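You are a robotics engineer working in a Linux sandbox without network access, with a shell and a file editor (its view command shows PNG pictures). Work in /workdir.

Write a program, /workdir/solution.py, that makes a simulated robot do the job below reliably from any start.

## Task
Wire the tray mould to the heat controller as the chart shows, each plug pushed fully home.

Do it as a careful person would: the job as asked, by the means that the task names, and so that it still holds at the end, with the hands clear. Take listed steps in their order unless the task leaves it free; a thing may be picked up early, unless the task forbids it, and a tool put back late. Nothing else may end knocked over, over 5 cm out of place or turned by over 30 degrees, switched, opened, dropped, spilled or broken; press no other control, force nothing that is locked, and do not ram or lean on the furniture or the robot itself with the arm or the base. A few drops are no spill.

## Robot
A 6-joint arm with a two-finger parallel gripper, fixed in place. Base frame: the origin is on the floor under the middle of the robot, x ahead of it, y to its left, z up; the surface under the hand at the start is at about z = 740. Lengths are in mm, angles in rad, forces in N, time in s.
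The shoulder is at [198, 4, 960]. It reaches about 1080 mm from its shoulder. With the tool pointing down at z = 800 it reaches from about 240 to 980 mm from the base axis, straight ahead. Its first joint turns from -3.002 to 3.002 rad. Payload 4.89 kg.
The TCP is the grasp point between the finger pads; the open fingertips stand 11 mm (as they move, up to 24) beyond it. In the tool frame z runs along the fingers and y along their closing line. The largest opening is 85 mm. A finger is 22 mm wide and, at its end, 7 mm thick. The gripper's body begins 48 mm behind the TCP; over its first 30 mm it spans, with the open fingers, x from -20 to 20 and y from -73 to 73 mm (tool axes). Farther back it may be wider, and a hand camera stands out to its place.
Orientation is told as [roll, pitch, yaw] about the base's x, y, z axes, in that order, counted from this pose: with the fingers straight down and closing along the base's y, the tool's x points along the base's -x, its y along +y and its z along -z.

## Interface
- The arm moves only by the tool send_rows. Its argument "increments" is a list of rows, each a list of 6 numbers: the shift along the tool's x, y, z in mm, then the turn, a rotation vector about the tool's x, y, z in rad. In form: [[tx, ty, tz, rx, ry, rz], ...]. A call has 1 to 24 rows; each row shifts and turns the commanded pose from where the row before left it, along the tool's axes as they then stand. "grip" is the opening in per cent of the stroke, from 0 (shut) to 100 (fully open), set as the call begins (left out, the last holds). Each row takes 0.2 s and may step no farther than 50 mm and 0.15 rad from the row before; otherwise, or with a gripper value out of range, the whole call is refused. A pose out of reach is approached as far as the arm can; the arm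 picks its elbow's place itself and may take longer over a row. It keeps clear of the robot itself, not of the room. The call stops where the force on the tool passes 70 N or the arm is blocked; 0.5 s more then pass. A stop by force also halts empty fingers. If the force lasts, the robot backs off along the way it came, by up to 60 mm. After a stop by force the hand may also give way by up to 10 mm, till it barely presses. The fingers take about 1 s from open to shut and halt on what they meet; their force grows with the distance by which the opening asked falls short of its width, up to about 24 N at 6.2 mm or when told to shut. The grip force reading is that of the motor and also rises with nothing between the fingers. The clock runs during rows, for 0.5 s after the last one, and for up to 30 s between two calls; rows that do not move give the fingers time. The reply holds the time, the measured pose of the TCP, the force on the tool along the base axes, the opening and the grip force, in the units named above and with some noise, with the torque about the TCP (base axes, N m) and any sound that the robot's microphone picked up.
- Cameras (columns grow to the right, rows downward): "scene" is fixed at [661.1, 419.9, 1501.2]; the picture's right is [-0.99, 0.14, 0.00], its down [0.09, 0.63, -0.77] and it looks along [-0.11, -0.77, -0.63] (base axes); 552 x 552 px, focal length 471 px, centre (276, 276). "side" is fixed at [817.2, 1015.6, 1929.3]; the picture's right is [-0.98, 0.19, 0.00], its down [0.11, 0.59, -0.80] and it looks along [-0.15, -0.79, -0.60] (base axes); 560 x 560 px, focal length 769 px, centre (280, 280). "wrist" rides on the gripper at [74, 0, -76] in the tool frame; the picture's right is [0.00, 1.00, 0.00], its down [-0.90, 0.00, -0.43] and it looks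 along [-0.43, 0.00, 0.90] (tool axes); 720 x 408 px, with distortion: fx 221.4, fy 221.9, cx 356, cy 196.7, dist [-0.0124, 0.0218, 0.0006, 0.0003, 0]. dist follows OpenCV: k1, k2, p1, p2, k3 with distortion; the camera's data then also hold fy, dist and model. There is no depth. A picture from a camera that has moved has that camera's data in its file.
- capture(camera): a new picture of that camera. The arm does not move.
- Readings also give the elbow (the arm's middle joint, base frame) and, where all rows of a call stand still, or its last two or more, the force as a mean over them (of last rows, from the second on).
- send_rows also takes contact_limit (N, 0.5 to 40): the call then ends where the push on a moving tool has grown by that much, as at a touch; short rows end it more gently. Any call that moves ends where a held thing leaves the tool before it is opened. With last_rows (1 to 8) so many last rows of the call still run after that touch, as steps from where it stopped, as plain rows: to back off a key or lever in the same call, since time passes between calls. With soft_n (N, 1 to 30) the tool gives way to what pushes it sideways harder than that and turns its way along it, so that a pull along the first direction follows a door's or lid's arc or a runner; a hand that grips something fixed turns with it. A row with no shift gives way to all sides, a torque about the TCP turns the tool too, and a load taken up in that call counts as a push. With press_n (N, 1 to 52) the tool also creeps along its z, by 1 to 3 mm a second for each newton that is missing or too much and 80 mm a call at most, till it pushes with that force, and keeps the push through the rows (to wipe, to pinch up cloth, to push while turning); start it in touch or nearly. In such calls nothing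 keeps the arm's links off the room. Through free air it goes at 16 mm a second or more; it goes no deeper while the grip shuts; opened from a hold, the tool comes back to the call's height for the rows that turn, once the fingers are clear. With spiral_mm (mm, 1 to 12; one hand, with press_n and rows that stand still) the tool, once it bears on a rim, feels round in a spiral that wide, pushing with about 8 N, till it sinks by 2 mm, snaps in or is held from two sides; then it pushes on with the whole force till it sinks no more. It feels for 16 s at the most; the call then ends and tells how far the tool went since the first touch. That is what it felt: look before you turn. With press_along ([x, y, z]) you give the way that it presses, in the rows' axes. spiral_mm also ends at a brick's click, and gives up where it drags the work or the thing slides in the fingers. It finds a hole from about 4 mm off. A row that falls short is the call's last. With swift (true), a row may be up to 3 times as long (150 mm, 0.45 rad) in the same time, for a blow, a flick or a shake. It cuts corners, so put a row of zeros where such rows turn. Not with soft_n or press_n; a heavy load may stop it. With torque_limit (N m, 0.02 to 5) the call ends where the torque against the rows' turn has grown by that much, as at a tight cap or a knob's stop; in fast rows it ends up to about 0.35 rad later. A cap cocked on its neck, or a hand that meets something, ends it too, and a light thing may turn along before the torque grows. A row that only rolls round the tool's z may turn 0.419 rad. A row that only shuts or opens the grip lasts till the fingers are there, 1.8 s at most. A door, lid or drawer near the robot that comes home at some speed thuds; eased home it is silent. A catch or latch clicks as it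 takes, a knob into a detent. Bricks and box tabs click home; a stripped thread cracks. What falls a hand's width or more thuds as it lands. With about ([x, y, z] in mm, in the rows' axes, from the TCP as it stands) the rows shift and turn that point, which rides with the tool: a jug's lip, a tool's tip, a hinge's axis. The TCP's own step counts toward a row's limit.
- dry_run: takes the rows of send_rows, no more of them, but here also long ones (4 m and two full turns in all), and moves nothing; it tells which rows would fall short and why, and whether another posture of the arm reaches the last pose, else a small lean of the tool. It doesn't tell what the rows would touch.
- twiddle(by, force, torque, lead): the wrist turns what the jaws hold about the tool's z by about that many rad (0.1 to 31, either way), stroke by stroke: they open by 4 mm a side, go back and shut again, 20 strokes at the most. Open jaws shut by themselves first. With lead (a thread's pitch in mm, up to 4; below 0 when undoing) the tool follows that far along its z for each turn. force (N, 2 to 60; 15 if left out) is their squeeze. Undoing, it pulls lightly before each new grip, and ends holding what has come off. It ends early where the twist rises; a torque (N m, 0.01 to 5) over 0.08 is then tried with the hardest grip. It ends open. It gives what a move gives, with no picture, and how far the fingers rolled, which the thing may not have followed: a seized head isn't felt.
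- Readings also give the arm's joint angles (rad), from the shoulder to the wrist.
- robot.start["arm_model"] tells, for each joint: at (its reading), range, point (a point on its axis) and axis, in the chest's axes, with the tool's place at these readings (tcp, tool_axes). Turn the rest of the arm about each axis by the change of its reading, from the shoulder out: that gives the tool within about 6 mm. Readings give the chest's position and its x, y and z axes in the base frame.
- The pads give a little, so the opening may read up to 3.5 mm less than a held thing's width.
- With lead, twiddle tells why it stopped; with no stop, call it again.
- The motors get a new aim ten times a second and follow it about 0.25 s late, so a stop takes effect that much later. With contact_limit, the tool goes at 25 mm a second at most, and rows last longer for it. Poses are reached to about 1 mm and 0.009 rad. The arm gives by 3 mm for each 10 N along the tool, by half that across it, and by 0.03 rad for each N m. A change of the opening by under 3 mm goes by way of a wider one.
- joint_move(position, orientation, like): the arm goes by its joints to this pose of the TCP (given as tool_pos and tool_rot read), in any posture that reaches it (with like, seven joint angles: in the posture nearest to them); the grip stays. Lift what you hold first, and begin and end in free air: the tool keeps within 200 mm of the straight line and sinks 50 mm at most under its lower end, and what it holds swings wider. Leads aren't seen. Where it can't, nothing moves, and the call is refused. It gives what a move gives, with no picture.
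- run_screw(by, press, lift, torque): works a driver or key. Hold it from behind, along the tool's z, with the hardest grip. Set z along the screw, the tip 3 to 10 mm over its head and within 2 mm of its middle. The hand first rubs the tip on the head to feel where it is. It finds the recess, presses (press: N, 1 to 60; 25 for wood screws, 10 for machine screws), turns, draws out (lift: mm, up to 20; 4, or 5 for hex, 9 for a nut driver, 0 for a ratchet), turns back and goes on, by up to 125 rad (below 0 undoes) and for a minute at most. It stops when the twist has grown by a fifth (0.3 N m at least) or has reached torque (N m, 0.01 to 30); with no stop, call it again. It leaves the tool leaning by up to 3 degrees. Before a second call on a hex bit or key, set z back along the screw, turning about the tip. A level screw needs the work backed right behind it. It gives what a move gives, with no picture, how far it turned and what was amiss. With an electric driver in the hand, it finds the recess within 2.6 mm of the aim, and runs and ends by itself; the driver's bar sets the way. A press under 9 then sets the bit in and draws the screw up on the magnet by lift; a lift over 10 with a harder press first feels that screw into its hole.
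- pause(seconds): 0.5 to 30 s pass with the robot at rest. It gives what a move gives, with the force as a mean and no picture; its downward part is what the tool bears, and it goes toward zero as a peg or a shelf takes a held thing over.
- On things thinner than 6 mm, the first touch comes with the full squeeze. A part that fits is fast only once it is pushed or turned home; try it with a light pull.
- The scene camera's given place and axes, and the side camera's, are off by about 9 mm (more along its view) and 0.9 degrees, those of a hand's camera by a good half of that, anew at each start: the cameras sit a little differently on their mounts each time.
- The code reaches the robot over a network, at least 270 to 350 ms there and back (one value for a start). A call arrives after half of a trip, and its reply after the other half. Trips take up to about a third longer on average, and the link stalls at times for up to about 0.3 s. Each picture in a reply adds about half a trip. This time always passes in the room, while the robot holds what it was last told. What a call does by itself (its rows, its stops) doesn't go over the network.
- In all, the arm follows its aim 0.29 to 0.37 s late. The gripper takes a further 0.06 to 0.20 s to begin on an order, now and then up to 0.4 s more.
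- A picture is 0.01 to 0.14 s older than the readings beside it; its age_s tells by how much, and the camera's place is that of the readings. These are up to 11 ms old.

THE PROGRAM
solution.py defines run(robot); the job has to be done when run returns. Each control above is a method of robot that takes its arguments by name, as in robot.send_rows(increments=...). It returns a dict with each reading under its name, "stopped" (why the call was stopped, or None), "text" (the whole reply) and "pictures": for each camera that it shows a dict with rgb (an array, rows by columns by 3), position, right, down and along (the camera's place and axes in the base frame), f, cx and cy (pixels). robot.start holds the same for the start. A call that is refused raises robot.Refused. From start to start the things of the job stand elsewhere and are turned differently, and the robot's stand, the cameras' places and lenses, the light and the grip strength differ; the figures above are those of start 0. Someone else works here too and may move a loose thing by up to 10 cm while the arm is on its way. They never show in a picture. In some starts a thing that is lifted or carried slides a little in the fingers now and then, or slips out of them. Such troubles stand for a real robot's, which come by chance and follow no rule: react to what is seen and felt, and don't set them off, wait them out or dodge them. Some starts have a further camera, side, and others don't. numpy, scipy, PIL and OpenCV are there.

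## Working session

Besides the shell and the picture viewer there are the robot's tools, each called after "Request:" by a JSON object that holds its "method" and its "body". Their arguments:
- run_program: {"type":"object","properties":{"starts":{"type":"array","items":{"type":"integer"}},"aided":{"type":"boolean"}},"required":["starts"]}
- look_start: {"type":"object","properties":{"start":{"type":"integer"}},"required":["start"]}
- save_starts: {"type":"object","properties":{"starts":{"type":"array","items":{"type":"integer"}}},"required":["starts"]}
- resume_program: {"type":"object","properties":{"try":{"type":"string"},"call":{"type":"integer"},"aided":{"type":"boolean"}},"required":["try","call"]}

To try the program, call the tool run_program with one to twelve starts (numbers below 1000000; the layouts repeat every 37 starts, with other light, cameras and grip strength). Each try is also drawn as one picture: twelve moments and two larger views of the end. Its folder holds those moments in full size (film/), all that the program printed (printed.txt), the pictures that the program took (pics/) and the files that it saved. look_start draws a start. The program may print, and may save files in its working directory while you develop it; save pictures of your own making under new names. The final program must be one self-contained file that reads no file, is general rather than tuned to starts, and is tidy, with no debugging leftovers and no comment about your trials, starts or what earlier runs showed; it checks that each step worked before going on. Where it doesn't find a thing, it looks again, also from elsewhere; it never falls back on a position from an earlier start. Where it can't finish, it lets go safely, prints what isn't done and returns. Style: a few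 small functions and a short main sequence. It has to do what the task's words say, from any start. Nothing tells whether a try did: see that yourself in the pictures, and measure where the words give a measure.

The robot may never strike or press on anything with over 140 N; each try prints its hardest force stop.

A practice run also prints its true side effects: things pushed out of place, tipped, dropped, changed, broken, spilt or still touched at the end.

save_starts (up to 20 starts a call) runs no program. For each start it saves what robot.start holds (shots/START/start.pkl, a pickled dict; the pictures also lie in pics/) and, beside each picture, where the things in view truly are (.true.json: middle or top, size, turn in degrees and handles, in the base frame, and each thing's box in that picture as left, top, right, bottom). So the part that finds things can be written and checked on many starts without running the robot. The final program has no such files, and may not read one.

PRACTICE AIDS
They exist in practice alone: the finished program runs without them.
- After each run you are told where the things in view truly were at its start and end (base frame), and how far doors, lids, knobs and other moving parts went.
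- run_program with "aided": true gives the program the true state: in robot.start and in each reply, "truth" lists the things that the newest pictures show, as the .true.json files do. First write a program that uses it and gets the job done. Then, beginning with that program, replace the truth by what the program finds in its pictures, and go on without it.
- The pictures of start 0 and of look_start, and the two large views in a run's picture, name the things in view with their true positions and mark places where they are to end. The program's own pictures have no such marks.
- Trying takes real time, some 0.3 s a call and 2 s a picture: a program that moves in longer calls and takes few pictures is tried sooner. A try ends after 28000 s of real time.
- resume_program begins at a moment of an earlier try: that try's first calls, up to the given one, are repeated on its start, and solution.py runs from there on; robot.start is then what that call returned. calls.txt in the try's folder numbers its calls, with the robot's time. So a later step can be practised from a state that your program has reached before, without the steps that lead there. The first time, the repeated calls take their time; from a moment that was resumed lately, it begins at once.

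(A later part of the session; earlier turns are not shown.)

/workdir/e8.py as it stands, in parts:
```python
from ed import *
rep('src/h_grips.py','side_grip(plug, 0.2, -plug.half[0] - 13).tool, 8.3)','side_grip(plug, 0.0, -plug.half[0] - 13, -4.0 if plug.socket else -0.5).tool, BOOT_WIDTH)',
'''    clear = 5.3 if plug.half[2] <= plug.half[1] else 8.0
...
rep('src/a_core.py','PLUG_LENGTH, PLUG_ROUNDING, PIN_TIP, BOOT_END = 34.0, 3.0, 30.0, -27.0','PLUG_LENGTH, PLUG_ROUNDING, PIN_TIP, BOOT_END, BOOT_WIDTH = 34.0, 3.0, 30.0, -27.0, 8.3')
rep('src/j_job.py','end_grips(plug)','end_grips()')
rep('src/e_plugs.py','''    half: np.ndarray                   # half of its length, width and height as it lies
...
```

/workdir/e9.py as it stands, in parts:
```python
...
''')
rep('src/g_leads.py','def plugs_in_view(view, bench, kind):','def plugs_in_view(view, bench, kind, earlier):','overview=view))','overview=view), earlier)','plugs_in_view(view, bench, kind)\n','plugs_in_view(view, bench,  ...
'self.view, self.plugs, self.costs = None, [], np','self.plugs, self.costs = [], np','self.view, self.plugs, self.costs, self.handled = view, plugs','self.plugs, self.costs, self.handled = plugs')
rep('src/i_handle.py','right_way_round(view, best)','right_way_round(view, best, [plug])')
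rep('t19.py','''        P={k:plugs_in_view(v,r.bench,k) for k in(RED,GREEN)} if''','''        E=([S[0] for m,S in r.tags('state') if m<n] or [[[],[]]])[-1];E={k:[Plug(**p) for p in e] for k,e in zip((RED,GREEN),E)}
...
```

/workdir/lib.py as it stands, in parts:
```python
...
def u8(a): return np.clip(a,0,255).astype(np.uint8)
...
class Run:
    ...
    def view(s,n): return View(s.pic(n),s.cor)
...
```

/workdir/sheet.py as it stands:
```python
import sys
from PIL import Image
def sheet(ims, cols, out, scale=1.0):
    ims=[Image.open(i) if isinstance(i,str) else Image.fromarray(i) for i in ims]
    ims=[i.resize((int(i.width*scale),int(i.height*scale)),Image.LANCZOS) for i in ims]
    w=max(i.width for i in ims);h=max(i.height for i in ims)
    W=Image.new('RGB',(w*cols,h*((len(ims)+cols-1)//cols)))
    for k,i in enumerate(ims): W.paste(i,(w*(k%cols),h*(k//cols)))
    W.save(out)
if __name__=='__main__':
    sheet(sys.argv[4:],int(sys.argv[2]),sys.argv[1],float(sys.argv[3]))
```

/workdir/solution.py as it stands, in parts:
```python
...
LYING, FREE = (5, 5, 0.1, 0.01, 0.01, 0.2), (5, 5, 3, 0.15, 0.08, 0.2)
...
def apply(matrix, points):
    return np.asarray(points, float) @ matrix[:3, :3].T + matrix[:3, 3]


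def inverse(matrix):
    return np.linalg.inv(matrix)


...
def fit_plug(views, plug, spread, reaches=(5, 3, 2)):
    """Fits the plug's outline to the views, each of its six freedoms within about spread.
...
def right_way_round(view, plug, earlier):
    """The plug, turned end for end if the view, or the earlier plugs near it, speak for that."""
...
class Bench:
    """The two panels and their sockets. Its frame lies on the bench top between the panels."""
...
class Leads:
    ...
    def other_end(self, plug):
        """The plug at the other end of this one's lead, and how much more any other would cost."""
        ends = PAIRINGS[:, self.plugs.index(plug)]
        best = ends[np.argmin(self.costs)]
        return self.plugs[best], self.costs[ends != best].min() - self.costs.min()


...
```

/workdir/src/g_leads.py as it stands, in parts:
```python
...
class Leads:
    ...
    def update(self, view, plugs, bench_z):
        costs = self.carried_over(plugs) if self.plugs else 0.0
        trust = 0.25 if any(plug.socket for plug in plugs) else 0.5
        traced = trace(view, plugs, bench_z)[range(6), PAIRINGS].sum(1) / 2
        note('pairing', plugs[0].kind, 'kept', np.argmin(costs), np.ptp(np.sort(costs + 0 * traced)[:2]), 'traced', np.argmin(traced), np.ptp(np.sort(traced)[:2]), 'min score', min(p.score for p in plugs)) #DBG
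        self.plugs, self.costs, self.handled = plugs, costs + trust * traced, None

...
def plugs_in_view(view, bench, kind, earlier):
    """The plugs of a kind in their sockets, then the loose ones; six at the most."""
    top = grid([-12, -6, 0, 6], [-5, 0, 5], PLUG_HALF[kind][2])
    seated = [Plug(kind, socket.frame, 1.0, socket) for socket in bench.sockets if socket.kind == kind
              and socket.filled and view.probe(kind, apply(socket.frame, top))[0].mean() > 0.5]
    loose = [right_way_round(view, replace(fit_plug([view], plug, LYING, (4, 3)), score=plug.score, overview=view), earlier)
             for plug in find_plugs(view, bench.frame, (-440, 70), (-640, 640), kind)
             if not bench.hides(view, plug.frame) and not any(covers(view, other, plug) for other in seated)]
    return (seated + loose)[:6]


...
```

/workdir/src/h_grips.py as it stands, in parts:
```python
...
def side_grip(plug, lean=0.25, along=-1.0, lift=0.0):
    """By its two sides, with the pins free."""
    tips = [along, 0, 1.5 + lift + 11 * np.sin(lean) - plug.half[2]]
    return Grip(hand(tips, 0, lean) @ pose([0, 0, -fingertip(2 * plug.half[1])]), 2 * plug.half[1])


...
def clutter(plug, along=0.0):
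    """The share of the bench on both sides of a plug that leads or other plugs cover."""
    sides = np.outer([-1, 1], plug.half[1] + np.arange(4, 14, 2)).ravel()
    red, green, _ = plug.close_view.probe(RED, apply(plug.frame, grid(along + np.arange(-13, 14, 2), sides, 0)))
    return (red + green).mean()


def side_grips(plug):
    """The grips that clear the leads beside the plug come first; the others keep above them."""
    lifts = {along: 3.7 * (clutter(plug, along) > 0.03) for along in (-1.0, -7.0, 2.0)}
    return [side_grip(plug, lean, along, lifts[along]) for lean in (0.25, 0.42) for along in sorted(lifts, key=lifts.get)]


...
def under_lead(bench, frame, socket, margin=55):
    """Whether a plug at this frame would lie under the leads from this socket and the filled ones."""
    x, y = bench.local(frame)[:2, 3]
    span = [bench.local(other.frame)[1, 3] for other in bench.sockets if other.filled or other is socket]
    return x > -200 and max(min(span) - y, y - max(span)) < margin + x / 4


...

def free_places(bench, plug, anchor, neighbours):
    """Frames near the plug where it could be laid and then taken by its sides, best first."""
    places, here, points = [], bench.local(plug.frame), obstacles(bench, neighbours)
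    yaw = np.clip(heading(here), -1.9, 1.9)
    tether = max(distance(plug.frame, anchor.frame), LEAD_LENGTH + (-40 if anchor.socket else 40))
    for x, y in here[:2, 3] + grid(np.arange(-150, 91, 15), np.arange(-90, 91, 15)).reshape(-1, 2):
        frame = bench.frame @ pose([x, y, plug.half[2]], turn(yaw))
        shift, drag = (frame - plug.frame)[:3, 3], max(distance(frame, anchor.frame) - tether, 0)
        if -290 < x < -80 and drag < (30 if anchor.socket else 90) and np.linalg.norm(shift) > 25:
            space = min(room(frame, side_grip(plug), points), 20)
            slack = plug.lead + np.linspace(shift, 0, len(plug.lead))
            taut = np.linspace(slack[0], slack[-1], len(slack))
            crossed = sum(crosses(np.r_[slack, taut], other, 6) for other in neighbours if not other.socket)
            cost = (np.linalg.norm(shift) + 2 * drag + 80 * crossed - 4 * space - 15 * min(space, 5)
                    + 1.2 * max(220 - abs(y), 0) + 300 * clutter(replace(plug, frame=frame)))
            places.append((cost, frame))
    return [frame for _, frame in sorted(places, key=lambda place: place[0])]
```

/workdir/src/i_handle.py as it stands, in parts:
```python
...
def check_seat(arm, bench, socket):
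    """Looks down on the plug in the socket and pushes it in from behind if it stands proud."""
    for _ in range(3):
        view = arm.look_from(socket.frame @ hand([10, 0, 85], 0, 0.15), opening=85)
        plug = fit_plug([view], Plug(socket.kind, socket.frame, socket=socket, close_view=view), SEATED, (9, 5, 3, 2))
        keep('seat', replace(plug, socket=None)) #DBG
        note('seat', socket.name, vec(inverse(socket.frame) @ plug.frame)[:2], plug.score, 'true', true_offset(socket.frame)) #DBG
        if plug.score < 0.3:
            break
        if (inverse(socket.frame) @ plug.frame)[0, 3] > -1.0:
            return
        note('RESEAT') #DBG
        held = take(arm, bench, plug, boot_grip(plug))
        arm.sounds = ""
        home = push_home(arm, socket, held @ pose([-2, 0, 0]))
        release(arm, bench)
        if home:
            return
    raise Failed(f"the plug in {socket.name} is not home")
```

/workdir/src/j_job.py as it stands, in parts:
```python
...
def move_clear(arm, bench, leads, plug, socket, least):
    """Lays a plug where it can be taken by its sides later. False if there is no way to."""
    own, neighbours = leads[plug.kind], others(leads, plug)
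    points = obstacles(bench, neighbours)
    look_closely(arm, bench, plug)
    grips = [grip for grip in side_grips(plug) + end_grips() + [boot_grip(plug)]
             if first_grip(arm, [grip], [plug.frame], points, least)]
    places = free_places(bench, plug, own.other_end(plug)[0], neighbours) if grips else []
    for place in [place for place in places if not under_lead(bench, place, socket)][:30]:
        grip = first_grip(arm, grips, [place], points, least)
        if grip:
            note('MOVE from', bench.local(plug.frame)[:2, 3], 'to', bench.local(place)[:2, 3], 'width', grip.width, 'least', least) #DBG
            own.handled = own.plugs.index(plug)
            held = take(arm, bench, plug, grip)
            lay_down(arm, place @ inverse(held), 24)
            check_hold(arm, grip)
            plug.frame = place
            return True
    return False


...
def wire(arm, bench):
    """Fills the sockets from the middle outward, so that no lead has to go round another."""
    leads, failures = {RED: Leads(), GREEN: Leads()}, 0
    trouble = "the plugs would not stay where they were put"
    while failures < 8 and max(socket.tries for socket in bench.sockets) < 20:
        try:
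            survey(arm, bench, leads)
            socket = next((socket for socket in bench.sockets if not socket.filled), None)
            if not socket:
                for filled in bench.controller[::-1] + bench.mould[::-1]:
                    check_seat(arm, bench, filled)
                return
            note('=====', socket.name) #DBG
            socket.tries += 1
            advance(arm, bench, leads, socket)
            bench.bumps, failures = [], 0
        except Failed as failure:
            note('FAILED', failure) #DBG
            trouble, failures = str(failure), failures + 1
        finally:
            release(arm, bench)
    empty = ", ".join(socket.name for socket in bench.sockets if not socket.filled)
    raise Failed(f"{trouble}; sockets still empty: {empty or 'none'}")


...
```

```bash
cd /workdir && d=runs/015_start63; awk '/^\[310 /{f=1} /^\[400 /{f=0} f' $d/out.txt | cut -c1-170 | head -70; sed -n 1,60p lib.py
```

```text
[310 610] pairing 1 kept 2 17.45 traced 2 4.63 min score 0.88
[310 610] pairing -1 kept 3 22.95 traced 3 26.35 min score 0.59
[310 610] ===== S1
[312 616] close [-46.8 324.6   6.5  -0.   -0.   81.6] 6.5 0.98 way 2.99
[312 616] MOVE from [-46.8 324.6] to [-91.8 324.6] width 34.0 least 1
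[314 619] above [-0.1  0.   0.2 -1.2 -0.3  0.5] 1.0 1.0 grip [ -0.    3.    3.4 -22.5 -22.5 -88. ]
[316 623] down [ 0.  -0.2  0.6  0.   0.1  0.2] [1.2, 0.1, -0.2]
[317 625] shut 33.8 [-0.4, 0.5, 0.9]
[324 638] pairing 1 kept 2 17.45 traced 2 4.85 min score 0.9
[324 638] pairing -1 kept 4 17.12 traced 4 26.44 min score 0.9
[324 638] ===== S1
[326 643] close [-124.3 -193.5    6.5    0.1   -0.   -77.3] 6.5 0.86 way 2.32
[326 643] MOVE from [-124.3 -193.5] to [-124.3 -223.5] width 25.0 least 1
[328 648] above [-0.  -0.4  0.4  1.8 -1.5 -0.4] 0.94 0.92 grip [ -1.    0.   -2.3   0.  -14.3   0. ]
[334 658] down [ 0.2  1.7 -3.  -0.1 -0.1 -0.3] [3.1, -2.3, 5.2]
[335 664] shut 25.7 [5.6, -4.8, 4.5]
[338 669]   ! stopped in row 4: the force on the tool changed by as much as was asked; the commanded pos 
[338 669] FAILED a plug slipped from the fingers
[342 677] pairing 1 kept 2 17.45 traced 2 4.84 min score 0.89
[342 677] pairing -1 kept 3 19.2 traced 3 27.45 min score 0.89
[342 677] ===== S1
[344 683] close [-86.6 319.9   6.5  -0.   -0.   94.1] 6.5 0.98 way 2.96
[344 683] PLUG S1 1
[346 688] above [ 0.1  0.2  0.3 -1.8 -1.4  0.6] 1.0 1.0 grip [ -1.    0.   -2.3   0.  -14.3   0. ]
[351 696] down [ 0.4  1.1 -0.  -0.2 -0.2 -0.2] [0.4, -0.7, -0.5]
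[352 698] shut 24.7 [0.9, -0.1, -0.5]
[356 705] held [-0.9  0.7 -0.2 -0.1 -1.2  0.1] 1.0 true None
[362 716] enter [-7.5 -0.9  0.2 -0.2  0.1 -0.2] [-3.3 -1.1  0.5]
[362 716]   push -7.48 3.25
[363 718]   push -4.03 7.13
[364 720]   !  snap
[364 720]   push 1.13 10.16
[365 722]   push 2.29 24.4
[366 725]   eased [ 2.3 -0.5 -0.4 -0.2  0.4 -0.2] [-3.4 -1.1 -0.7]
[370 731] pairing 1 kept 2 17.45 traced 2 4.46 min score 0.91
[370 731] pairing -1 kept 4 19.98 traced 4 26.88 min score 0.84
[370 731] ===== SB
[370 731] MARGIN 30.58
[372 737] close [-127.7 -205.7    6.5    0.1   -0.1  -81.5] 6.5 0.97 way 2.32
[372 737] PLUG SB 1
[374 742] above [-0.1 -0.3  0.7  1.5 -1.  -0.1] 0.94 0.94 grip [  2.    0.   -2.3   0.  -14.3   0. ]
[377 748] down [ 0.2  0.7 -2.6 -0.4  0.1  0.4] [3.4, -2.9, 3.7]
[378 750] shut 25.2 [2.8, -0.7, 7.3]
[382 756] held [ 4.2  0.9 -0.2 -0.1 -4.6 -0.1] 0.96 true None
[387 766] enter [-8.6 -0.   0.4  0.2 -0.   0.1] [-4.2  0.7  2.4]
[387 766]   push -8.6 4.17
[388 768]   push -4.26 11.89
[389 770]   !  snap
[389 770]   push -0.09 11.97
[390 772]   push 0.56 25.19
[391 774]   eased [ 0.5  0.5 -0.4  0.2  0.3  0.1] [-4.9 -1.8  1.1]
[395 782] pairing 1 kept 2 17.45 traced 2 4.48 min score 0.87
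[395 782] pairing -1 kept 5 17.45 traced 5 2.48 min score 0.95
[395 782] ===== H1
[395 782] MARGIN 18.57
[397 788] close [-163.7  297.4    9.    -0.1   -0.1   74.5] 9.0 0.99 way 2.0
[397 788] PLUG H1 1
[399 793] above [ 0.  -0.1 -0.  -3.2 -0.2 -1.6] 1.0 1.0 grip [ -1.1   0.   -4.5   0.  -14.3   0. ]
[405 803] down [ 0.1  0.8  0.5  0.2 -0.2 -0. ] [0.3, 0.5, -0.5]
[406 805] shut 17.9 [0.2, 0.4, 0.5]
[410 811] held [-0.5  1.  -0.9 -0.1 -1.9  0.3] 0.94 true [-1.2  0.6  0. ] 90
[416 822] enter [-7.8 -0.6  0.1  0.   0.2 -0.6] [-3.7 -3.7  0. ]
[416 822]   push -7.77 3.67
[417 825]   push -4.08 6.74
[418 827]   !  snap
[418 827]   push 1.37 9.48
[419 829]   push 1.91 24.05
[420 831]   eased [ 1.9 -0.5 -0.2  0.1  0.4 -0.3] [-2.4 -2.  -1.7]
[424 838] pairing 1 kept 2 17.45 traced 2 8.4 min score 1.0
[424 838] pairing -1 kept 5 17.45 traced 5 2.19 min score 0.96
import glob,pickle,json,time,sys,os
for _f in sorted(glob.glob('/workdir/src/*.py')): exec(compile(open(_f).read(),_f,'exec'))
from sheet import sheet
np.set_printoptions(precision=2,suppress=True,linewidth=170)
_P=Plug
def Plug(*a,half=None,**k): return _P(*a,**k)
def start(s): return pickle.load(open(f'/workdir/shots/{s}/start.pkl','rb'))
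def u8(a): return np.clip(a,0,255).astype(np.uint8)
note=print
def draw(view,plugs,k=2,im=None,txt=True):
    if im is None: im=cv2.resize(u8(view.rgb*150/np.percentile(view.rgb,70)),None,fx=k,fy=k,interpolation=cv2.INTER_CUBIC)
    px=lambda P:(view.project(P)+.5)*k-.5
    for p in plugs:
        pts,_=outline(p.half,apply(inverse(p.frame),view.pose[:3,3]),9)
        for q in px(apply(p.frame,pts)): cv2.circle(im,tuple(np.int32(q.round())),0,(0,0,255),1)
        a,b=np.int32(px(apply(p.frame,[[0,0,0],[30,0,0]])).round());cv2.line(im,tuple(a),tuple(b),(255,255,0),1)
        if txt: cv2.putText(im,'%.2f'%p.score+('E' if p.half[2]>p.half[1] else ''),tuple(b+[4,4]),0,.4,(0,0,0))
    return im
from PIL import Image
class Run:
    def __init__(s,name):
        s.dir=glob.glob('/workdir/runs/'+name)[-1]; s.log=pickle.load(open(s.dir+'/log.pkl','rb')); s.name=os.path.basename(s.dir)
        c=s.tags('cal')
        if c: s.panels,s.cor=c[-1][1]; s.bench=Bench(s.panels); s.B=s.bench.frame
        else: s.cor=np.eye(4)
    def tags(s,t): return [(n,a) for n,tag,a in s.log if tag==t]
    def pic(s,n,c='wrist'):
        F=sorted((f for f in glob.glob(s.dir+'/pics/*.png') if '/000_' not in f),key=lambda f:int(os.path.basename(f).split('_')[0]));f=F[[k for k,_ in s.tags('capture')].index(n)]
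        p=json.load(open(f[:-3]+'json'));p['rgb']=np.array(Image.open(f));return p
    def view(s,n): return View(s.pic(n),s.cor)
    def truth(s,n):
        T=dict(s.tags('capture'))[n][1].get('truth') or []
        return [Plug(k,pose(x['centre'],turn(np.radians(x['yaw']+90)))@pose([-1.2,0,0]),x['foot_top_z'][1]-740) for x in T if 'plug' in x['name'] for k in [RED if 'heater' in x['name'] else GREEN]]
def runs(pat): return [Run(os.path.basename(d)) for d in sorted(glob.glob('/workdir/runs/'+pat),key=lambda d:(d.split('_')[0],int(d.split('start')[-1])))]
def crop(v,P,c,k=2,w=300,h=300,txt=False):
    im=draw(v,P,k,txt=txt);c=np.int32(v.project(c)*k);im=np.pad(im,((h,h),(w,w),(0,0)));return im[c[1]+h//2:c[1]+h+h//2,c[0]+w//2:c[0]+w+w//2].copy()
def tile(r,n,k=2,w=360,h=300):
    v=r.view(n);T=[(t,a) for m,t,a in r.log if m==n and t!='capture']
    P=[Plug(**a[0]) for t,a in T if t in('close','above','held','shut','seat')]
    im=crop(v,P,P[0].frame[:3,3],k,w,h) if P else crop(v,[],apply(v.pose,[0,0,100]),k,w,h)
    cv2.putText(im,'%s:%d %s'%(r.name[9:],n,T[0][0] if T else ''),(2,14),0,.5,(0,0,255));return im
def over(r,n,k=1.0):
    n=max(m for m,_ in r.tags('over') if m<=n);v=r.view(n);S=dict(r.tags('state')).get(n)
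    im=draw(v,[Plug(**p) for L in S[0] for p in L] if S and k>1.2 else [],k,txt=False)[int(20*k):int(250*k),int(60*k):int(660*k)].copy()
    cv2.putText(im,'%s:%d'%(r.name[9:],n),(2,14),0,.5,(255,255,0));return im
```

```bash
cd /workdir && cat sheet.py; python - <<'E'
from lib import *
r=Run('015_start63')
ims=[cv2.resize(u8(r.view(n).rgb),None,fx=1,fy=1) for n in (324,326,328,336,342,379)]
sheet(ims,2)
E
```

```text
import sys
from PIL import Image
def sheet(ims, cols, out, scale=1.0):
    ims=[Image.open(i) if isinstance(i,str) else Image.fromarray(i) for i in ims]
    ims=[i.resize((int(i.width*scale),int(i.height*scale)),Image.LANCZOS) for i in ims]
    w=max(i.width for i in ims);h=max(i.height for i in ims)
    W=Image.new('RGB',(w*cols,h*((len(ims)+cols-1)//cols)))
    for k,i in enumerate(ims): W.paste(i,(w*(k%cols),h*(k//cols)))
    W.save(out)
if __name__=='__main__':
    sheet(sys.argv[4:],int(sys.argv[2]),sys.argv[1],float(sys.argv[3]))Traceback (most recent call last):
  File "<stdin>", line 4, in <module>
TypeError: sheet() missing 1 required positional argument: 'out'
```

View /workdir/v/a.png

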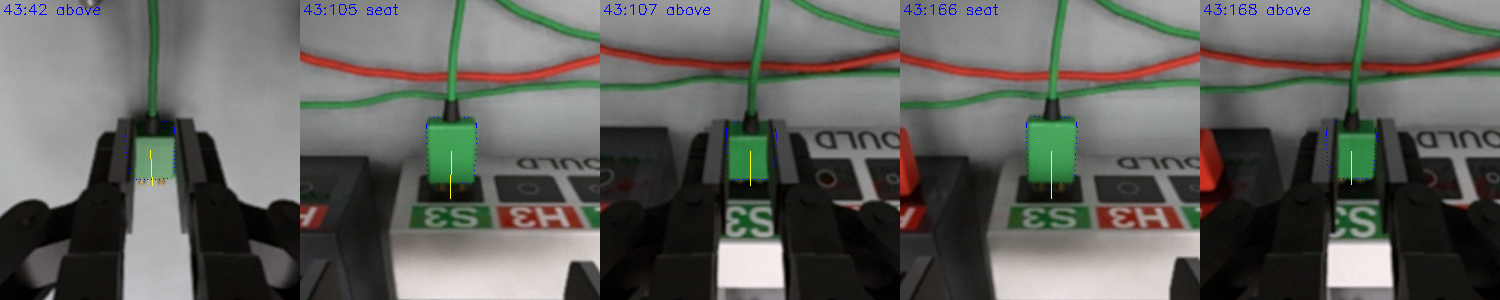

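```bash
cd /workdir && python - <<'E'
from lib import *
r=Run('015_start63')
ims=[u8(r.view(n).rgb) for n in (324,326,328,336,342,379)]
sheet(ims,2,'v/s63.png')
E
```

```text
(no output)
```

View /workdir/v/s63.png

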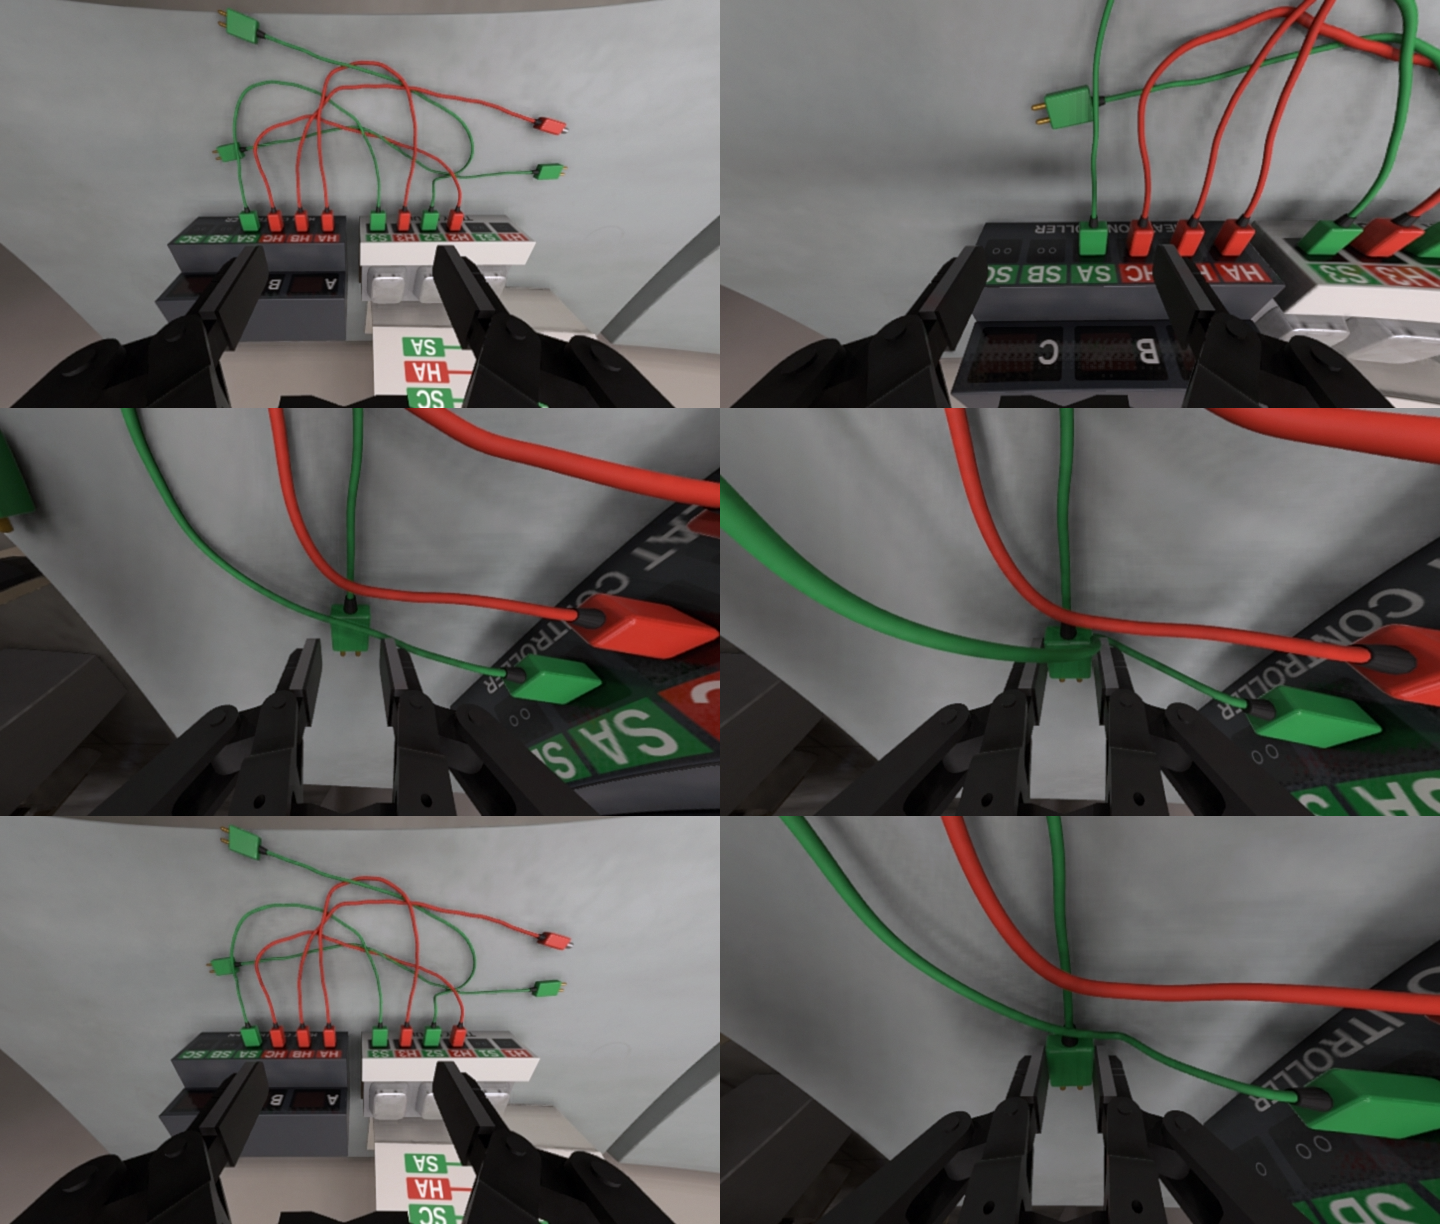

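```bash
cd /workdir && grep -n -B6 -A3 "snap" runs/015_start58/out.txt | cut -c1-150 | awk '/^[0-9]+[-:]\[2[5-9][0-9] /' | head -50; python - <<'E'
import glob,re,numpy as np
rows=[]
for f in glob.glob('runs/01[015]_*/out.txt'):
    for l in open(f):
        m=re.search(r'seat (\w+) \[(.*?)\] (\S+) true (.*)',l)
        if m: rows.append((f[5:-8],m[1],*map(float,m[2].split()),m[4]))
a=np.array([r[2:4] for r in rows]);print(len(a),a.mean(0),a.std(0),np.percentile(a,[0,1,5,95,99,100],axis=0))
for r in rows:
    if r[2]<-.45 or abs(r[3])>.65: print(r)
E
```

```text
144-[255 484] down [ 0.4 -0.3  0.2  0.2  0.1 -0.3] [0.1, -0.4, -0.7]
145-[256 486] shut 18.1 [-0.5, -0.1, 0.1]
146-[260 493] held [ 2.3 -0.7 -0.3  0.  -0.8  0.2] 1.0 true [0.7 0.7 0.5] 88
147-[264 501] enter [-8.5  0.7  0.2 -0.   0.1  0.1] [-3.3  1.6  1. ]
148-[264 501]   push -8.54 3.32
149-[265 503]   push -5.59 10.95
150:[266 505]   !  snap
151-[266 505]   push -1.03 13.36
152-[267 507]   push -0.87 30.75
153-[268 509]   eased [-0.9  0.6 -0.2 -0.   0.   0.1] [ 0.9  2.5 -0.2]
324 [0.19197531 0.15987654] [0.25867144 0.20426317] [[-0.9   -1.   ]
 [-0.577 -0.3  ]
 [-0.2   -0.1  ]
 [ 0.5    0.5  ]
 [ 0.777  0.6  ]
 [ 0.9    1.1  ]]
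('015_start63', 'SA', -0.9, -1.0, '[-1.3 -1.6 -0.2] 91')
('015_start70', 'HC', -0.5, 0.2, '[ 0.5 -0.1 -1.2] 92')
('015_start62', 'HA', -0.5, -0.1, '[-0.1  0.6 -1.2] 92')
('015_start61', 'SB', -0.6, -0.0, 'None')
('010_start45', 'SB', -0.1, 1.1, 'None')
('015_start60', 'HA', -0.8, 0.1, '[ 0.2  0.4 -1.3] 92')
('011_start46', 'SA', -0.7, 0.1, '[-1.3 -0.3 -0.4] 90')
```

```bash
cd /workdir && cat > t23.py <<'E'
# true changes of seated plugs after their insertion
import pickle,sys,glob,numpy as np
np.set_printoptions(precision=1,suppress=True,linewidth=200)
import solution as S
for d in sorted(glob.glob('runs/'+sys.argv[1])):
    try: L=pickle.load(open(d+'/log.pkl','rb'))
    except Exception: continue
    c=[a for n,k,a in L if k=='cal']
    if not c: continue
    b=S.Bench(c[0][0]); overs={n for n,k,a in L if k=='over'}
    for s in b.sockets:
        seq=[]
        for n,k,a in L:
            if k=='capture' and n in overs and a[1].get('truth'):
                for x in a[1]['truth']:
                    if 'plug' in x['name']:
                        p=S.apply(S.inverse(s.frame),x['centre'])-[1.3,0,0]
                        if np.linalg.norm(p)<12:
                            key=(tuple(p.round(1)),x.get('yaw'),x.get('tilt'))
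                            if not seq or seq[-1][1]!=key: seq.append((n,key))
        if len(seq)>1: print(d[5:],s.name,[(n,np.array(k[0]),k[1],k[2]) for n,k in seq])
E
python t23.py '01[015]_*' | sed 's/array//g' | cut -c1-260
```

```text
010_start39 S2 [(227, ([ 0.9, -0.6, -0.3]), -90.0, 90), (412, ([ 0.9,  0.4, -0.3]), -90.0, 90)]
010_start41 HA [(109, ([0.6, 0.3, 0.7]), -135.0, 88), (138, ([0.6, 0.3, 0.7]), -135.0, 89), (160, ([ 0.6,  0.3, -0.3]), -135.0, 89)]
010_start43 HC [(272, ([ 0.9, -0.1, -0.3]), -135.0, 89), (301, ([ 0.9, -0.1, -0.3]), -135.0, 90)]
011_start38 S3 [(66, ([ 0.3, -0.1, -0.3]), -135.0, 89), (92, ([ 0.3, -0.1, -0.3]), -135.0, 90)]
011_start38 SA [(324, ([-0.5,  0.1, -0.3]), -135.0, 91), (409, ([-0.5,  0.1, -0.3]), -135.0, 90)]
011_start46 HB [(141, ([-0.2, -0.6, -0.4]), -135.0, 91), (414, ([-0.2, -0.6, -0.4]), -135.0, 90)]
011_start46 H2 [(301, ([-0.2, -0.3, -0.4]), -135.0, 89), (391, ([-0.2, -0.3, -0.4]), -135.0, 90)]
011_start48 H1 [(390, ([-0.4,  0.1, -0.1]), -135.0, 91), (413, ([-0.4,  0.1, -0.1]), -135.0, 90)]
011_start50 HB [(143, ([-0.6,  0.7, -0.4]), -135.0, 90), (274, ([-1.3, -0. , -0.4]), -135.0, 90)]
011_start51 S3 [(63, ([-0.7,  0.4, -0.4]), -90.0, 91), (89, ([-0.7,  0.4, -0.4]), -90.0, 90)]
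011_start65 H1 [(398, ([-0.1, -0.1, -0.2]), -55.0, 89), (424, ([-0.1, -0.1, -0.2]), -57.0, 90)]
011_start67 H2 [(372, ([-0.3,  0.4, -1.2]), -135.0, 93), (386, ([-0.3,  0.4, -1.2]), -135.0, 92)]
011_start67 SA [(408, ([-0.1,  0.5, -1.2]), -135.0, 91), (464, ([-0.1,  0.5, -0.2]), -135.0, 91)]
015_start50 H3 [(105, ([-0.6, -0.3, -0.5]), -135.0, 91), (174, ([-0.6, -0.3, -0.5]), -135.0, 90)]
015_start57 H3 [(114, ([-0.5,  0.5, -0.2]), -135.0, 91), (186, ([-0.5,  0.5, -0.2]), -135.0, 90)]
015_start57 S2 [(163, ([-0. ,  0.3, -0.2]), -135.0, 91), (222, ([-0. ,  0.3, -0.2]), -135.0, 90)]
015_start57 SA [(249, ([ 0.1,  0.4, -0.2]), -135.0, 91), (313, ([ 0.1,  0.4, -0.2]), -135.0, 90)]
015_start58 HC [(227, ([-0.4,  0.9, -0.1]), -135.0, 90), (282, ([-1.1,  0.2, -1.1]), -135.0, 92), (321, ([-1.1,  0.2,  0.9]), -134.0, 89), (385, ([-1.1,  0.2, -0.1]), -134.0, 89), (420, ([-1.1,  0.2, -0.1]), -135.0, 89)]
015_start58 H2 [(272, ([-0.5,  1. , -0.1]), -135.0, 89), (296, ([ 0.2,  0.3, -0.1]), -134.0, 90), (442, ([-0.5,  1. , -0.1]), -134.0, 90)]
015_start60 S3 [(63, ([-0.2,  0.5, -1.3]), -135.0, 91), (89, ([-0.2,  0.5, -0.3]), -135.0, 91)]
015_start60 HA [(89, ([ 0.2,  0.4, -1.3]), -135.0, 93), (118, ([ 0.2,  0.4, -1.3]), -135.0, 92)]
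015_start61 HB [(144, ([ 0.2,  0.2, -0.1]), -135.0, 91), (283, ([ 0.9,  0.9, -0.1]), -135.0, 91), (406, ([ 0.9,  0.9, -0.1]), -135.0, 90)]
015_start61 S2 [(171, ([ 0.5,  0.5, -0.1]), -135.0, 91), (406, ([ 0.5,  0.5, -0.1]), -135.0, 90), (427, ([ 0.5,  0.5, -0.1]), -135.0, 91)]
015_start61 SA [(268, ([ 0.5,  0.5, -0.1]), -135.0, 91), (352, ([ 0.5,  0.5, -0.1]), -135.0, 90)]
015_start61 H1 [(406, ([ 0.2,  0. , -0.1]), -135.0, 91), (427, ([ 0.9,  0.7, -0.1]), -135.0, 91)]
015_start62 S3 [(62, ([ 0.2,  0. , -0.2]), -135.0, 91), (199, ([ 0.9,  0.7, -0.2]), -135.0, 91)]
015_start62 H3 [(114, ([ 0.5,  0.6, -0.2]), -135.0, 90), (250, ([ 0.5,  0.6, -0.2]), -135.0, 91)]
015_start62 HB [(142, ([-0.1,  0.8, -0.2]), -135.0, 90), (430, ([ 0.6,  1.5, -0.2]), -135.0, 90)]
015_start62 H2 [(250, ([-0.1,  0.9, -0.2]), -135.0, 91), (285, ([-0.1,  0.9, -0.2]), -135.0, 90)]
015_start63 HA [(87, ([-0.3, -0.7, -0.2]), -135.0, 91), (139, ([ 0.4, -1.4, -0.2]), -135.0, 91)]
015_start63 SA [(310, ([ 0.1, -0.2, -0.2]), -135.0, 91), (342, ([-0.6, -2.3, -1.2]), -132.0, 91), (395, ([-1.3, -1.6, -0.2]), -133.0, 91)]
015_start66 S3 [(61, ([ 0.4,  0.6, -0.1]), -135.0, 91), (345, ([ 0.4,  0.6, -0.1]), -135.0, 90)]
015_start66 SA [(256, ([ 0.6,  0.2, -0.1]), -135.0, 91), (322, ([ 0.6,  0.2, -0.1]), -135.0, 90)]
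015_start69 S2 [(183, ([ 0.1, -0.4, -1.3]), -135.0, 91), (223, ([ 0.1, -0.4, -0.3]), -135.0, 91)]
015_start70 S3 [(61, ([ 0.1, -0.2, -0.2]), -135.0, 91), (105, ([ 0.1, -0.2, -0.2]), -135.0, 90)]
```

```bash
cd /workdir && grep -n -E "snap|=====|FAILED|MOVE|PLUG|seat" runs/015_start58/out.txt | cut -c1-110 | tail -52; grep -h -B8 -A8 "RESEAT" runs/014_start43/out.txt | cut -c1-140 | head -50
```

```text
92:[170 319]   !  snap
98:[176 330] ===== HC
100:[178 336] MOVE from [ -37.1 -194.2] to [ -82.1 -179.2] width 34.0 least 1
106:[190 356] ===== HC
108:[192 362] MOVE from [ -42.7 -378.5] to [ -87.7 -378.5] width 34.0 least 1
114:[205 385] ===== HC
116:[207 392] PLUG HC 1
124:[221 419]   !  snap
130:[227 430] ===== H2
133:[229 435] MOVE from [-165.1  179.6] to [-150.1  209.6] width 34.0 least 1
139:[245 463] ===== H2
142:[247 468] PLUG H2 1
150:[266 505]   !  snap
156:[272 515] ===== SA
159:[274 520] MOVE from [-103.9 -154.9] to [-208.9 -154.9] width 25.0 least 1
163:[278 529] FAILED something is in the fingers' way
166:[282 536] ===== SA
169:[284 541] MOVE from [-108.9 -156.2] to [-198.9 -186.2] width 34.0 least 1
176:[296 563] ===== HC
179:[298 568] PLUG HC 1
189:[316 598]   !  snap
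194:[321 606] ===== SA
197:[323 612] PLUG SA 1
205:[336 637]   !  snap
211:[342 647] ===== S1
213:[344 652] MOVE from [-26.1 319.3] to [-86.1 334.3] width 34.0 least 1
219:[356 674] ===== S1
221:[358 680] PLUG S1 1
229:[378 715]   !  snap
235:[385 727] ===== SB
238:[387 733] MOVE from [-131.1 -215.1] to [-116.1 -245.1] width 25.0 least 1
244:[399 756] ===== SB
247:[401 762] PLUG SB 1
255:[414 790]   !  snap
261:[420 800] ===== H1
264:[422 806] PLUG H1 1
272:[436 832]   !  snap
278:[442 842] ===== SC
281:[444 848] PLUG SC 1
289:[461 879]   !  snap
295:[469 895] seat SC [0.5 0.1] 0.82 true [-0.6  0.7 -0.1] 90
296:[471 898] seat SB [ 0.2 -0.1] 0.82 true None
297:[473 900] seat SA [0.5 0. ] 0.82 true [-0.7  0.4 -0.1] 90
298:[475 902] seat HC [-0.3 -0.2] 0.81 true [-1.1  0.2 -0.1] 89
299:[477 905] seat HB [ 0.3 -0. ] 0.81 true [-0.4  0.8 -0.1] 90
300:[479 908] seat HA [ 0.4 -0.1] 0.81 true [-0.4  0.6 -0.1] 90
301:[481 910] seat S3 [ 0.4 -0. ] 0.82 true [-0.8  0.8 -0.1] 90
302:[483 913] seat H3 [0.1 0.1] 0.81 true [ 0.2  0.6 -0.1] 90
303:[485 916] seat S2 [ 0.4 -0. ] 0.82 true [-0.1  1.2 -0.1] 90
304:[487 918] seat H2 [ 0.  -0.4] 0.81 true [-0.5  1.  -0.1] 90
305:[489 920] seat S1 [0.3 0. ] 0.82 true None
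306:[491 922] seat H1 [ 0.5 -0.1] 0.81 true [-0.5  0.7 -0.1] 90
[76 136] close [-241.7  359.     6.5    0.    -0.1   88.8] 6.5 1.0 way 2.99
[76 136] PLUG S3 1
[78 140] above [-0.   0.3  0.4 -0.9 -1.3 -1.1] 1.0 1.0 grip [ -1.    0.   -2.3   0.  -14.3   0. ]
[82 147] down [-0.5  0.2 -0.7 -0.  -0.   0.3] [0.2, -0.3, 0.0]
[83 149] shut 24.8 [0.7, 0.2, 0.5]
[87 156] held [-0.7  0.2 -0.3 -0.1 -1.4 -0. ] 0.8 true [ 0.1 -0.1 -0.3] 90
[91 163] enter [-8.9  0.8  0.1  0.3  0.1 -0.1] [-1.9 -0.5 -2.4]
[98 174] seat S3 [-5.7  0.3] 0.82 true [-5.8  0.5 -0.3] 90
[98 174] RESEAT
[100 177] above [-0.1 -0.  -0.   0.  -0.1 -0.1] 0.82 0.82 grip [-30.   0.  -9.   0.   0.   0.]
[104 183] down [-0.6 -1.3 -0.2 -0.2 -0.   0.1] [-0.4, 0.5, 0.2]
[105 185] shut 8.2 [0.2, -0.4, 0.1]
[106 185]   push -7.78 -0.34
[107 188]   push -6.19 11.15
[108 189]   !  snap
[108 189]   push -1.58 13.48
[109 191]   push -1.39 24.13
--
[118 208] close [-274.9 -271.5    9.    -0.1   -0.   -89.8] 9.0 0.9 way 2.0
[118 208] PLUG HA 1
[120 213] above [ 0.   0.6  0.4  3.4 -0.9  1.8] 0.9 1.0 grip [ -1.1   0.   -4.5   0.  -14.3   0. ]
[126 222] down [-0.4 -0.5 -1.  -0.3  0.1 -0. ] [-0.7, 0.6, -0.2]
[127 224] shut 17.9 [0.6, -0.4, 0.6]
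[131 230] held [ 0.8  0.3 -0.6  0.  -2.7 -0.2] 0.87 true [ 0.3 -0.   0. ] 90
[135 237] enter [-8.5 -0.1 -0.2  0.3 -0.1  0.1] [-3.6  2.4  0.2]
[142 248] seat HA [-5.7  0.2] 0.81 true [-4.7 -0.4 -0.3] 90
[142 248] RESEAT
[144 250] above [-0.2  0.1 -0.   0.1 -0.  -0.1] 0.81 0.81 grip [-29.6   0.  -11.2   0.    0.    0. ]
[147 256] down [-0.2 -0.8 -1.3  0.1  0.2 -0.2] [0.4, -0.5, 0.9]
[148 257] shut 8.2 [0.4, 0.4, 0.4]
[149 257]   push -7.89 0.13
[150 260]   push -4.68 9.91
[151 262]   !  snap
[151 262]   push -2.12 18.65
[152 264]   push -2.1 24.95
```

```bash
cd /workdir && cat > t24.py <<'E'
import pickle,sys,glob,numpy as np,collections
names=collections.Counter();N=0
for d in sorted(glob.glob('runs/*')):
    try: L=pickle.load(open(d+'/log.pkl','rb'))
    except Exception: continue
    first={};mx={}
    for row in L:
        if len(row)!=3: continue
        n,k,a=row
        if k=='capture' and a[1].get('truth'):
            for x in a[1]['truth']:
                if 'plug' in x['name'] or 'lead' in x['name']: continue
                c=np.array(x.get('centre') or x.get('top'),float)
                if x['name'] not in first: first[x['name']]=c
                e=np.linalg.norm(c-first[x['name']])
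                if e>mx.get(x['name'],(0,0))[0]: mx[x['name']]=(e,n)
    if first: N+=1
    names.update(first.keys())
    m={k:v for k,v in mx.items() if v[0]>1.5}
    if m: print(d,m)
print(N,names)
E
python t24.py; grep -l "no longer where" runs/*/out.txt
```

```text
0 Counter()
runs/011_start67/out.txt
runs/013_start43/out.txt
```

```bash
cd /workdir && python - <<'E'
import pickle,json,glob
L=pickle.load(open('runs/015_start63/log.pkl','rb'))
print({x['name'] for n,k,a in L if k=='capture' for x in a[1].get('truth') or []})
for f in sorted(glob.glob('shots/3/pics/*.true.json')):
    d=json.load(open(f)); print(f,[x['name'] for x in (d if isinstance(d,list) else d.get('things',[]))][:30])
E
grep -h -B6 -A3 "no longer where" runs/011_start67/out.txt | cut -c1-140
```

```text
{'heater plug', 'heater lead', 'sensor plug', 'sensor lead'}
shots/3/pics/000_scene.true.json ['heater lead', 'heater plug', 'heater plug', 'sensor lead', 'sensor plug', 'sensor plug', 'heater lead', 'heater plug', 'heater plug', 'sensor lead', 'sensor plug', 'sensor plug', 'heater lead', 'heater plug', 'heater plug', 'sensor lead']
shots/3/pics/000_side.true.json ['heater lead', 'heater plug', 'heater plug', 'sensor lead', 'sensor plug', 'sensor plug', 'heater lead', 'heater plug', 'heater plug', 'sensor lead', 'sensor plug', 'sensor plug', 'heater lead', 'heater plug', 'heater plug', 'sensor lead']
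shots/3/pics/000_wrist.true.json ['heater lead', 'heater plug', 'heater plug', 'sensor lead', 'sensor plug', 'sensor plug', 'heater lead', 'heater plug', 'heater plug', 'sensor lead', 'sensor plug', 'sensor plug', 'heater lead', 'heater plug', 'heater plug', 'sensor lead']
[182 326] down [ 0.7  0.3  1.2  0.  -0.3 -0.2] [0.8, 0.1, -0.1]
[183 328] shut 18.5 [0.2, 0.1, 0.7]
[186 333]   ! stopped in row 5: the force on the tool changed by as much as was asked; the commanded pos 
[196 354] pairing 1 kept 2 13.55 traced 2 7.44 min score 0.59
[196 354] pairing -1 kept 2 13.86 traced 2 52.14 min score 0.81
[196 354] ===== S2
[198 359] FAILED a plug is no longer where it was
[202 366] pairing 1 kept 2 8.68 traced 2 8.07 min score 0.58
[202 366] pairing -1 kept 2 21.34 traced 2 51.56 min score 0.78
[202 366] ===== S2
```

```bash
cd /workdir && cat > t25.py <<'E'
# plugs that moved between two captures while the fingers were open and high
import pickle,sys,glob,numpy as np
for d in sorted(glob.glob('runs/01[015]_*')+glob.glob('runs/009_*')):
    try: L=pickle.load(open(d+'/log.pkl','rb'))
    except Exception: continue
    prev=None;low=False
    for n,k,a in L:
        if k=='send_rows' and a[1]['tool_pos'][2]<785: low=True
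        if k=='send_rows' and a[1]['grasp_force']>5: low=True
        if k=='capture' and a[1].get('truth'):
            P=np.array([x['centre'] for x in a[1]['truth'] if 'plug' in x['name']],float).reshape(-1,3)
            if prev is not None and not low and len(prev)>=10 and len(P):
                e=np.linalg.norm(P[:,None]-prev,axis=2).min(1).max()
                if e>8: print(d,n,round(e))
            if len(P)>=10: prev=P;low=False
E
python t25.py
```

```text
(no output)
```

```bash
cd /workdir && cp -r src src_015 && python - <<'E'
def rep(f,a,b):
    t=open('src/'+f).read(); assert t.count(a)==1,(f,a,t.count(a)); open('src/'+f,'w').write(t.replace(a,b))
rep('i_handle.py','''        if (inverse(socket.frame) @ plug.frame)[0, 3] > -1.0:
            return
''','''        sunk, aside = (inverse(socket.frame) @ plug.frame)[:2, 3]
        if sunk > -0.45 and abs(aside) < 0.8:
            return
''')
rep('i_handle.py','if it stands proud."""','if it stands proud or askew."""')
rep('h_grips.py','''def free_places(bench, plug, anchor, neighbours):
    """Frames near the plug where it could be laid and then taken by its sides, best first."""''',
'''def free_places(bench, plug, anchor, neighbours, socket):
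    """Frames where the plug could be laid and, once the socket is filled, be taken by its sides; best first."""''')
rep('h_grips.py','''        if -290 < x < -80 and drag < (30 if anchor.socket else 90) and np.linalg.norm(shift) > 25:
''','''        if (-290 < x < -80 and drag < (30 if anchor.socket else 90) and np.linalg.norm(shift) > 25
                and not under_lead(bench, frame, socket)):
''')
rep('h_grips.py','''                    + 1.2 * max(220 - abs(y), 0) + 300 * clutter(replace(plug, frame=frame)))
''','''                    + 1.2 * max(220 - abs(y), 0) + 60 * under_lead(bench, frame, socket, 72)
                    + 300 * clutter(replace(plug, frame=frame)))
''')
rep('j_job.py','''    places = free_places(bench, plug, own.other_end(plug)[0], neighbours) if grips else []
    for place in [place for place in places if not under_lead(bench, place, socket)][:30]:
''','''    for place in free_places(bench, plug, own.other_end(plug)[0], neighbours, socket)[:30] if grips else []:
''')
rep('j_job.py','''            trouble, failures = str(failure), failures + 1
''','''            print(f"Looking again, since {failure}.")
            trouble, failures = str(failure), failures + 1
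''')
E
cat > final.py <<'E'
import glob,re,ast
t=''.join(open(f).read() for f in sorted(glob.glob('/workdir/src/*.py')))
t='\n'.join(l for l in t.split('\n') if not l.rstrip().endswith('#DBG'))
t=re.sub(r'\n{4,}','\n\n\n',t).rstrip()+'\n'
open('/workdir/solution.py','w').write(t)
tree=ast.parse(t)
defs=[n.name for n in ast.walk(tree) if isinstance(n,(ast.FunctionDef,ast.ClassDef))]
defs+=[x.id for n in tree.body if isinstance(n,ast.Assign) for tg in n.targets for x in ast.walk(tg) if isinstance(x,ast.Name)]
defs+=[a.asname or a.name for n in tree.body if isinstance(n,(ast.Import,ast.ImportFrom)) for a in n.names]
print('unused',[d for d in defs if len(re.findall(r'\b%s\b'%d,t))<2])
print('lines',t.count('\n'),'long',[(i+1,len(l)) for i,l in enumerate(t.split('\n')) if len(l)>120])
print('dbg',re.findall(r'.*(?:note\(|keep\(|dbg|DBG|truth).*',t))
E
python final.py && python -c "import solution"
```

```text
unused ['run']
lines 1157 long [(743, 124), (814, 122)]
dbg []
```

```bash
cd /workdir && sed -n '743,746p;814p' solution.py && python - <<'E'
def rep(f,a,b):
    t=open('src/'+f).read(); assert t.count(a)==1,(f,a,t.count(a)); open('src/'+f,'w').write(t.replace(a,b))
rep('g_leads.py','''    loose = [right_way_round(view, replace(fit_plug([view], plug, LYING, (4, 3)), score=plug.score, overview=view), earlier)
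''','''    loose = [replace(fit_plug([view], plug, LYING, (4, 3)), score=plug.score, overview=view)
''')
rep('g_leads.py','''    return (seated + loose)[:6]''','''    return (seated + [right_way_round(view, plug, earlier) for plug in loose])[:6]''')
rep('h_grips.py','''    return [side_grip(plug, lean, along, lifts[along]) for lean in (0.25, 0.42) for along in sorted(lifts, key=lifts.get)]''',
'''    return [side_grip(plug, lean, along, lifts[along])
            for lean in (0.25, 0.42) for along in sorted(lifts, key=lifts.get)]''')
E
python final.py && python -c "import solution"
```

```text
    loose = [right_way_round(view, replace(fit_plug([view], plug, LYING, (4, 3)), score=plug.score, overview=view), earlier)
             for plug in find_plugs(view, bench.frame, (-440, 70), (-640, 640), kind)
             if not bench.hides(view, plug.frame) and not any(covers(view, other, plug) for other in seated)]
    return (seated + loose)[:6]
    return [side_grip(plug, lean, along, lifts[along]) for lean in (0.25, 0.42) for along in sorted(lifts, key=lifts.get)]
unused ['run']
lines 1158 long []
dbg []
```

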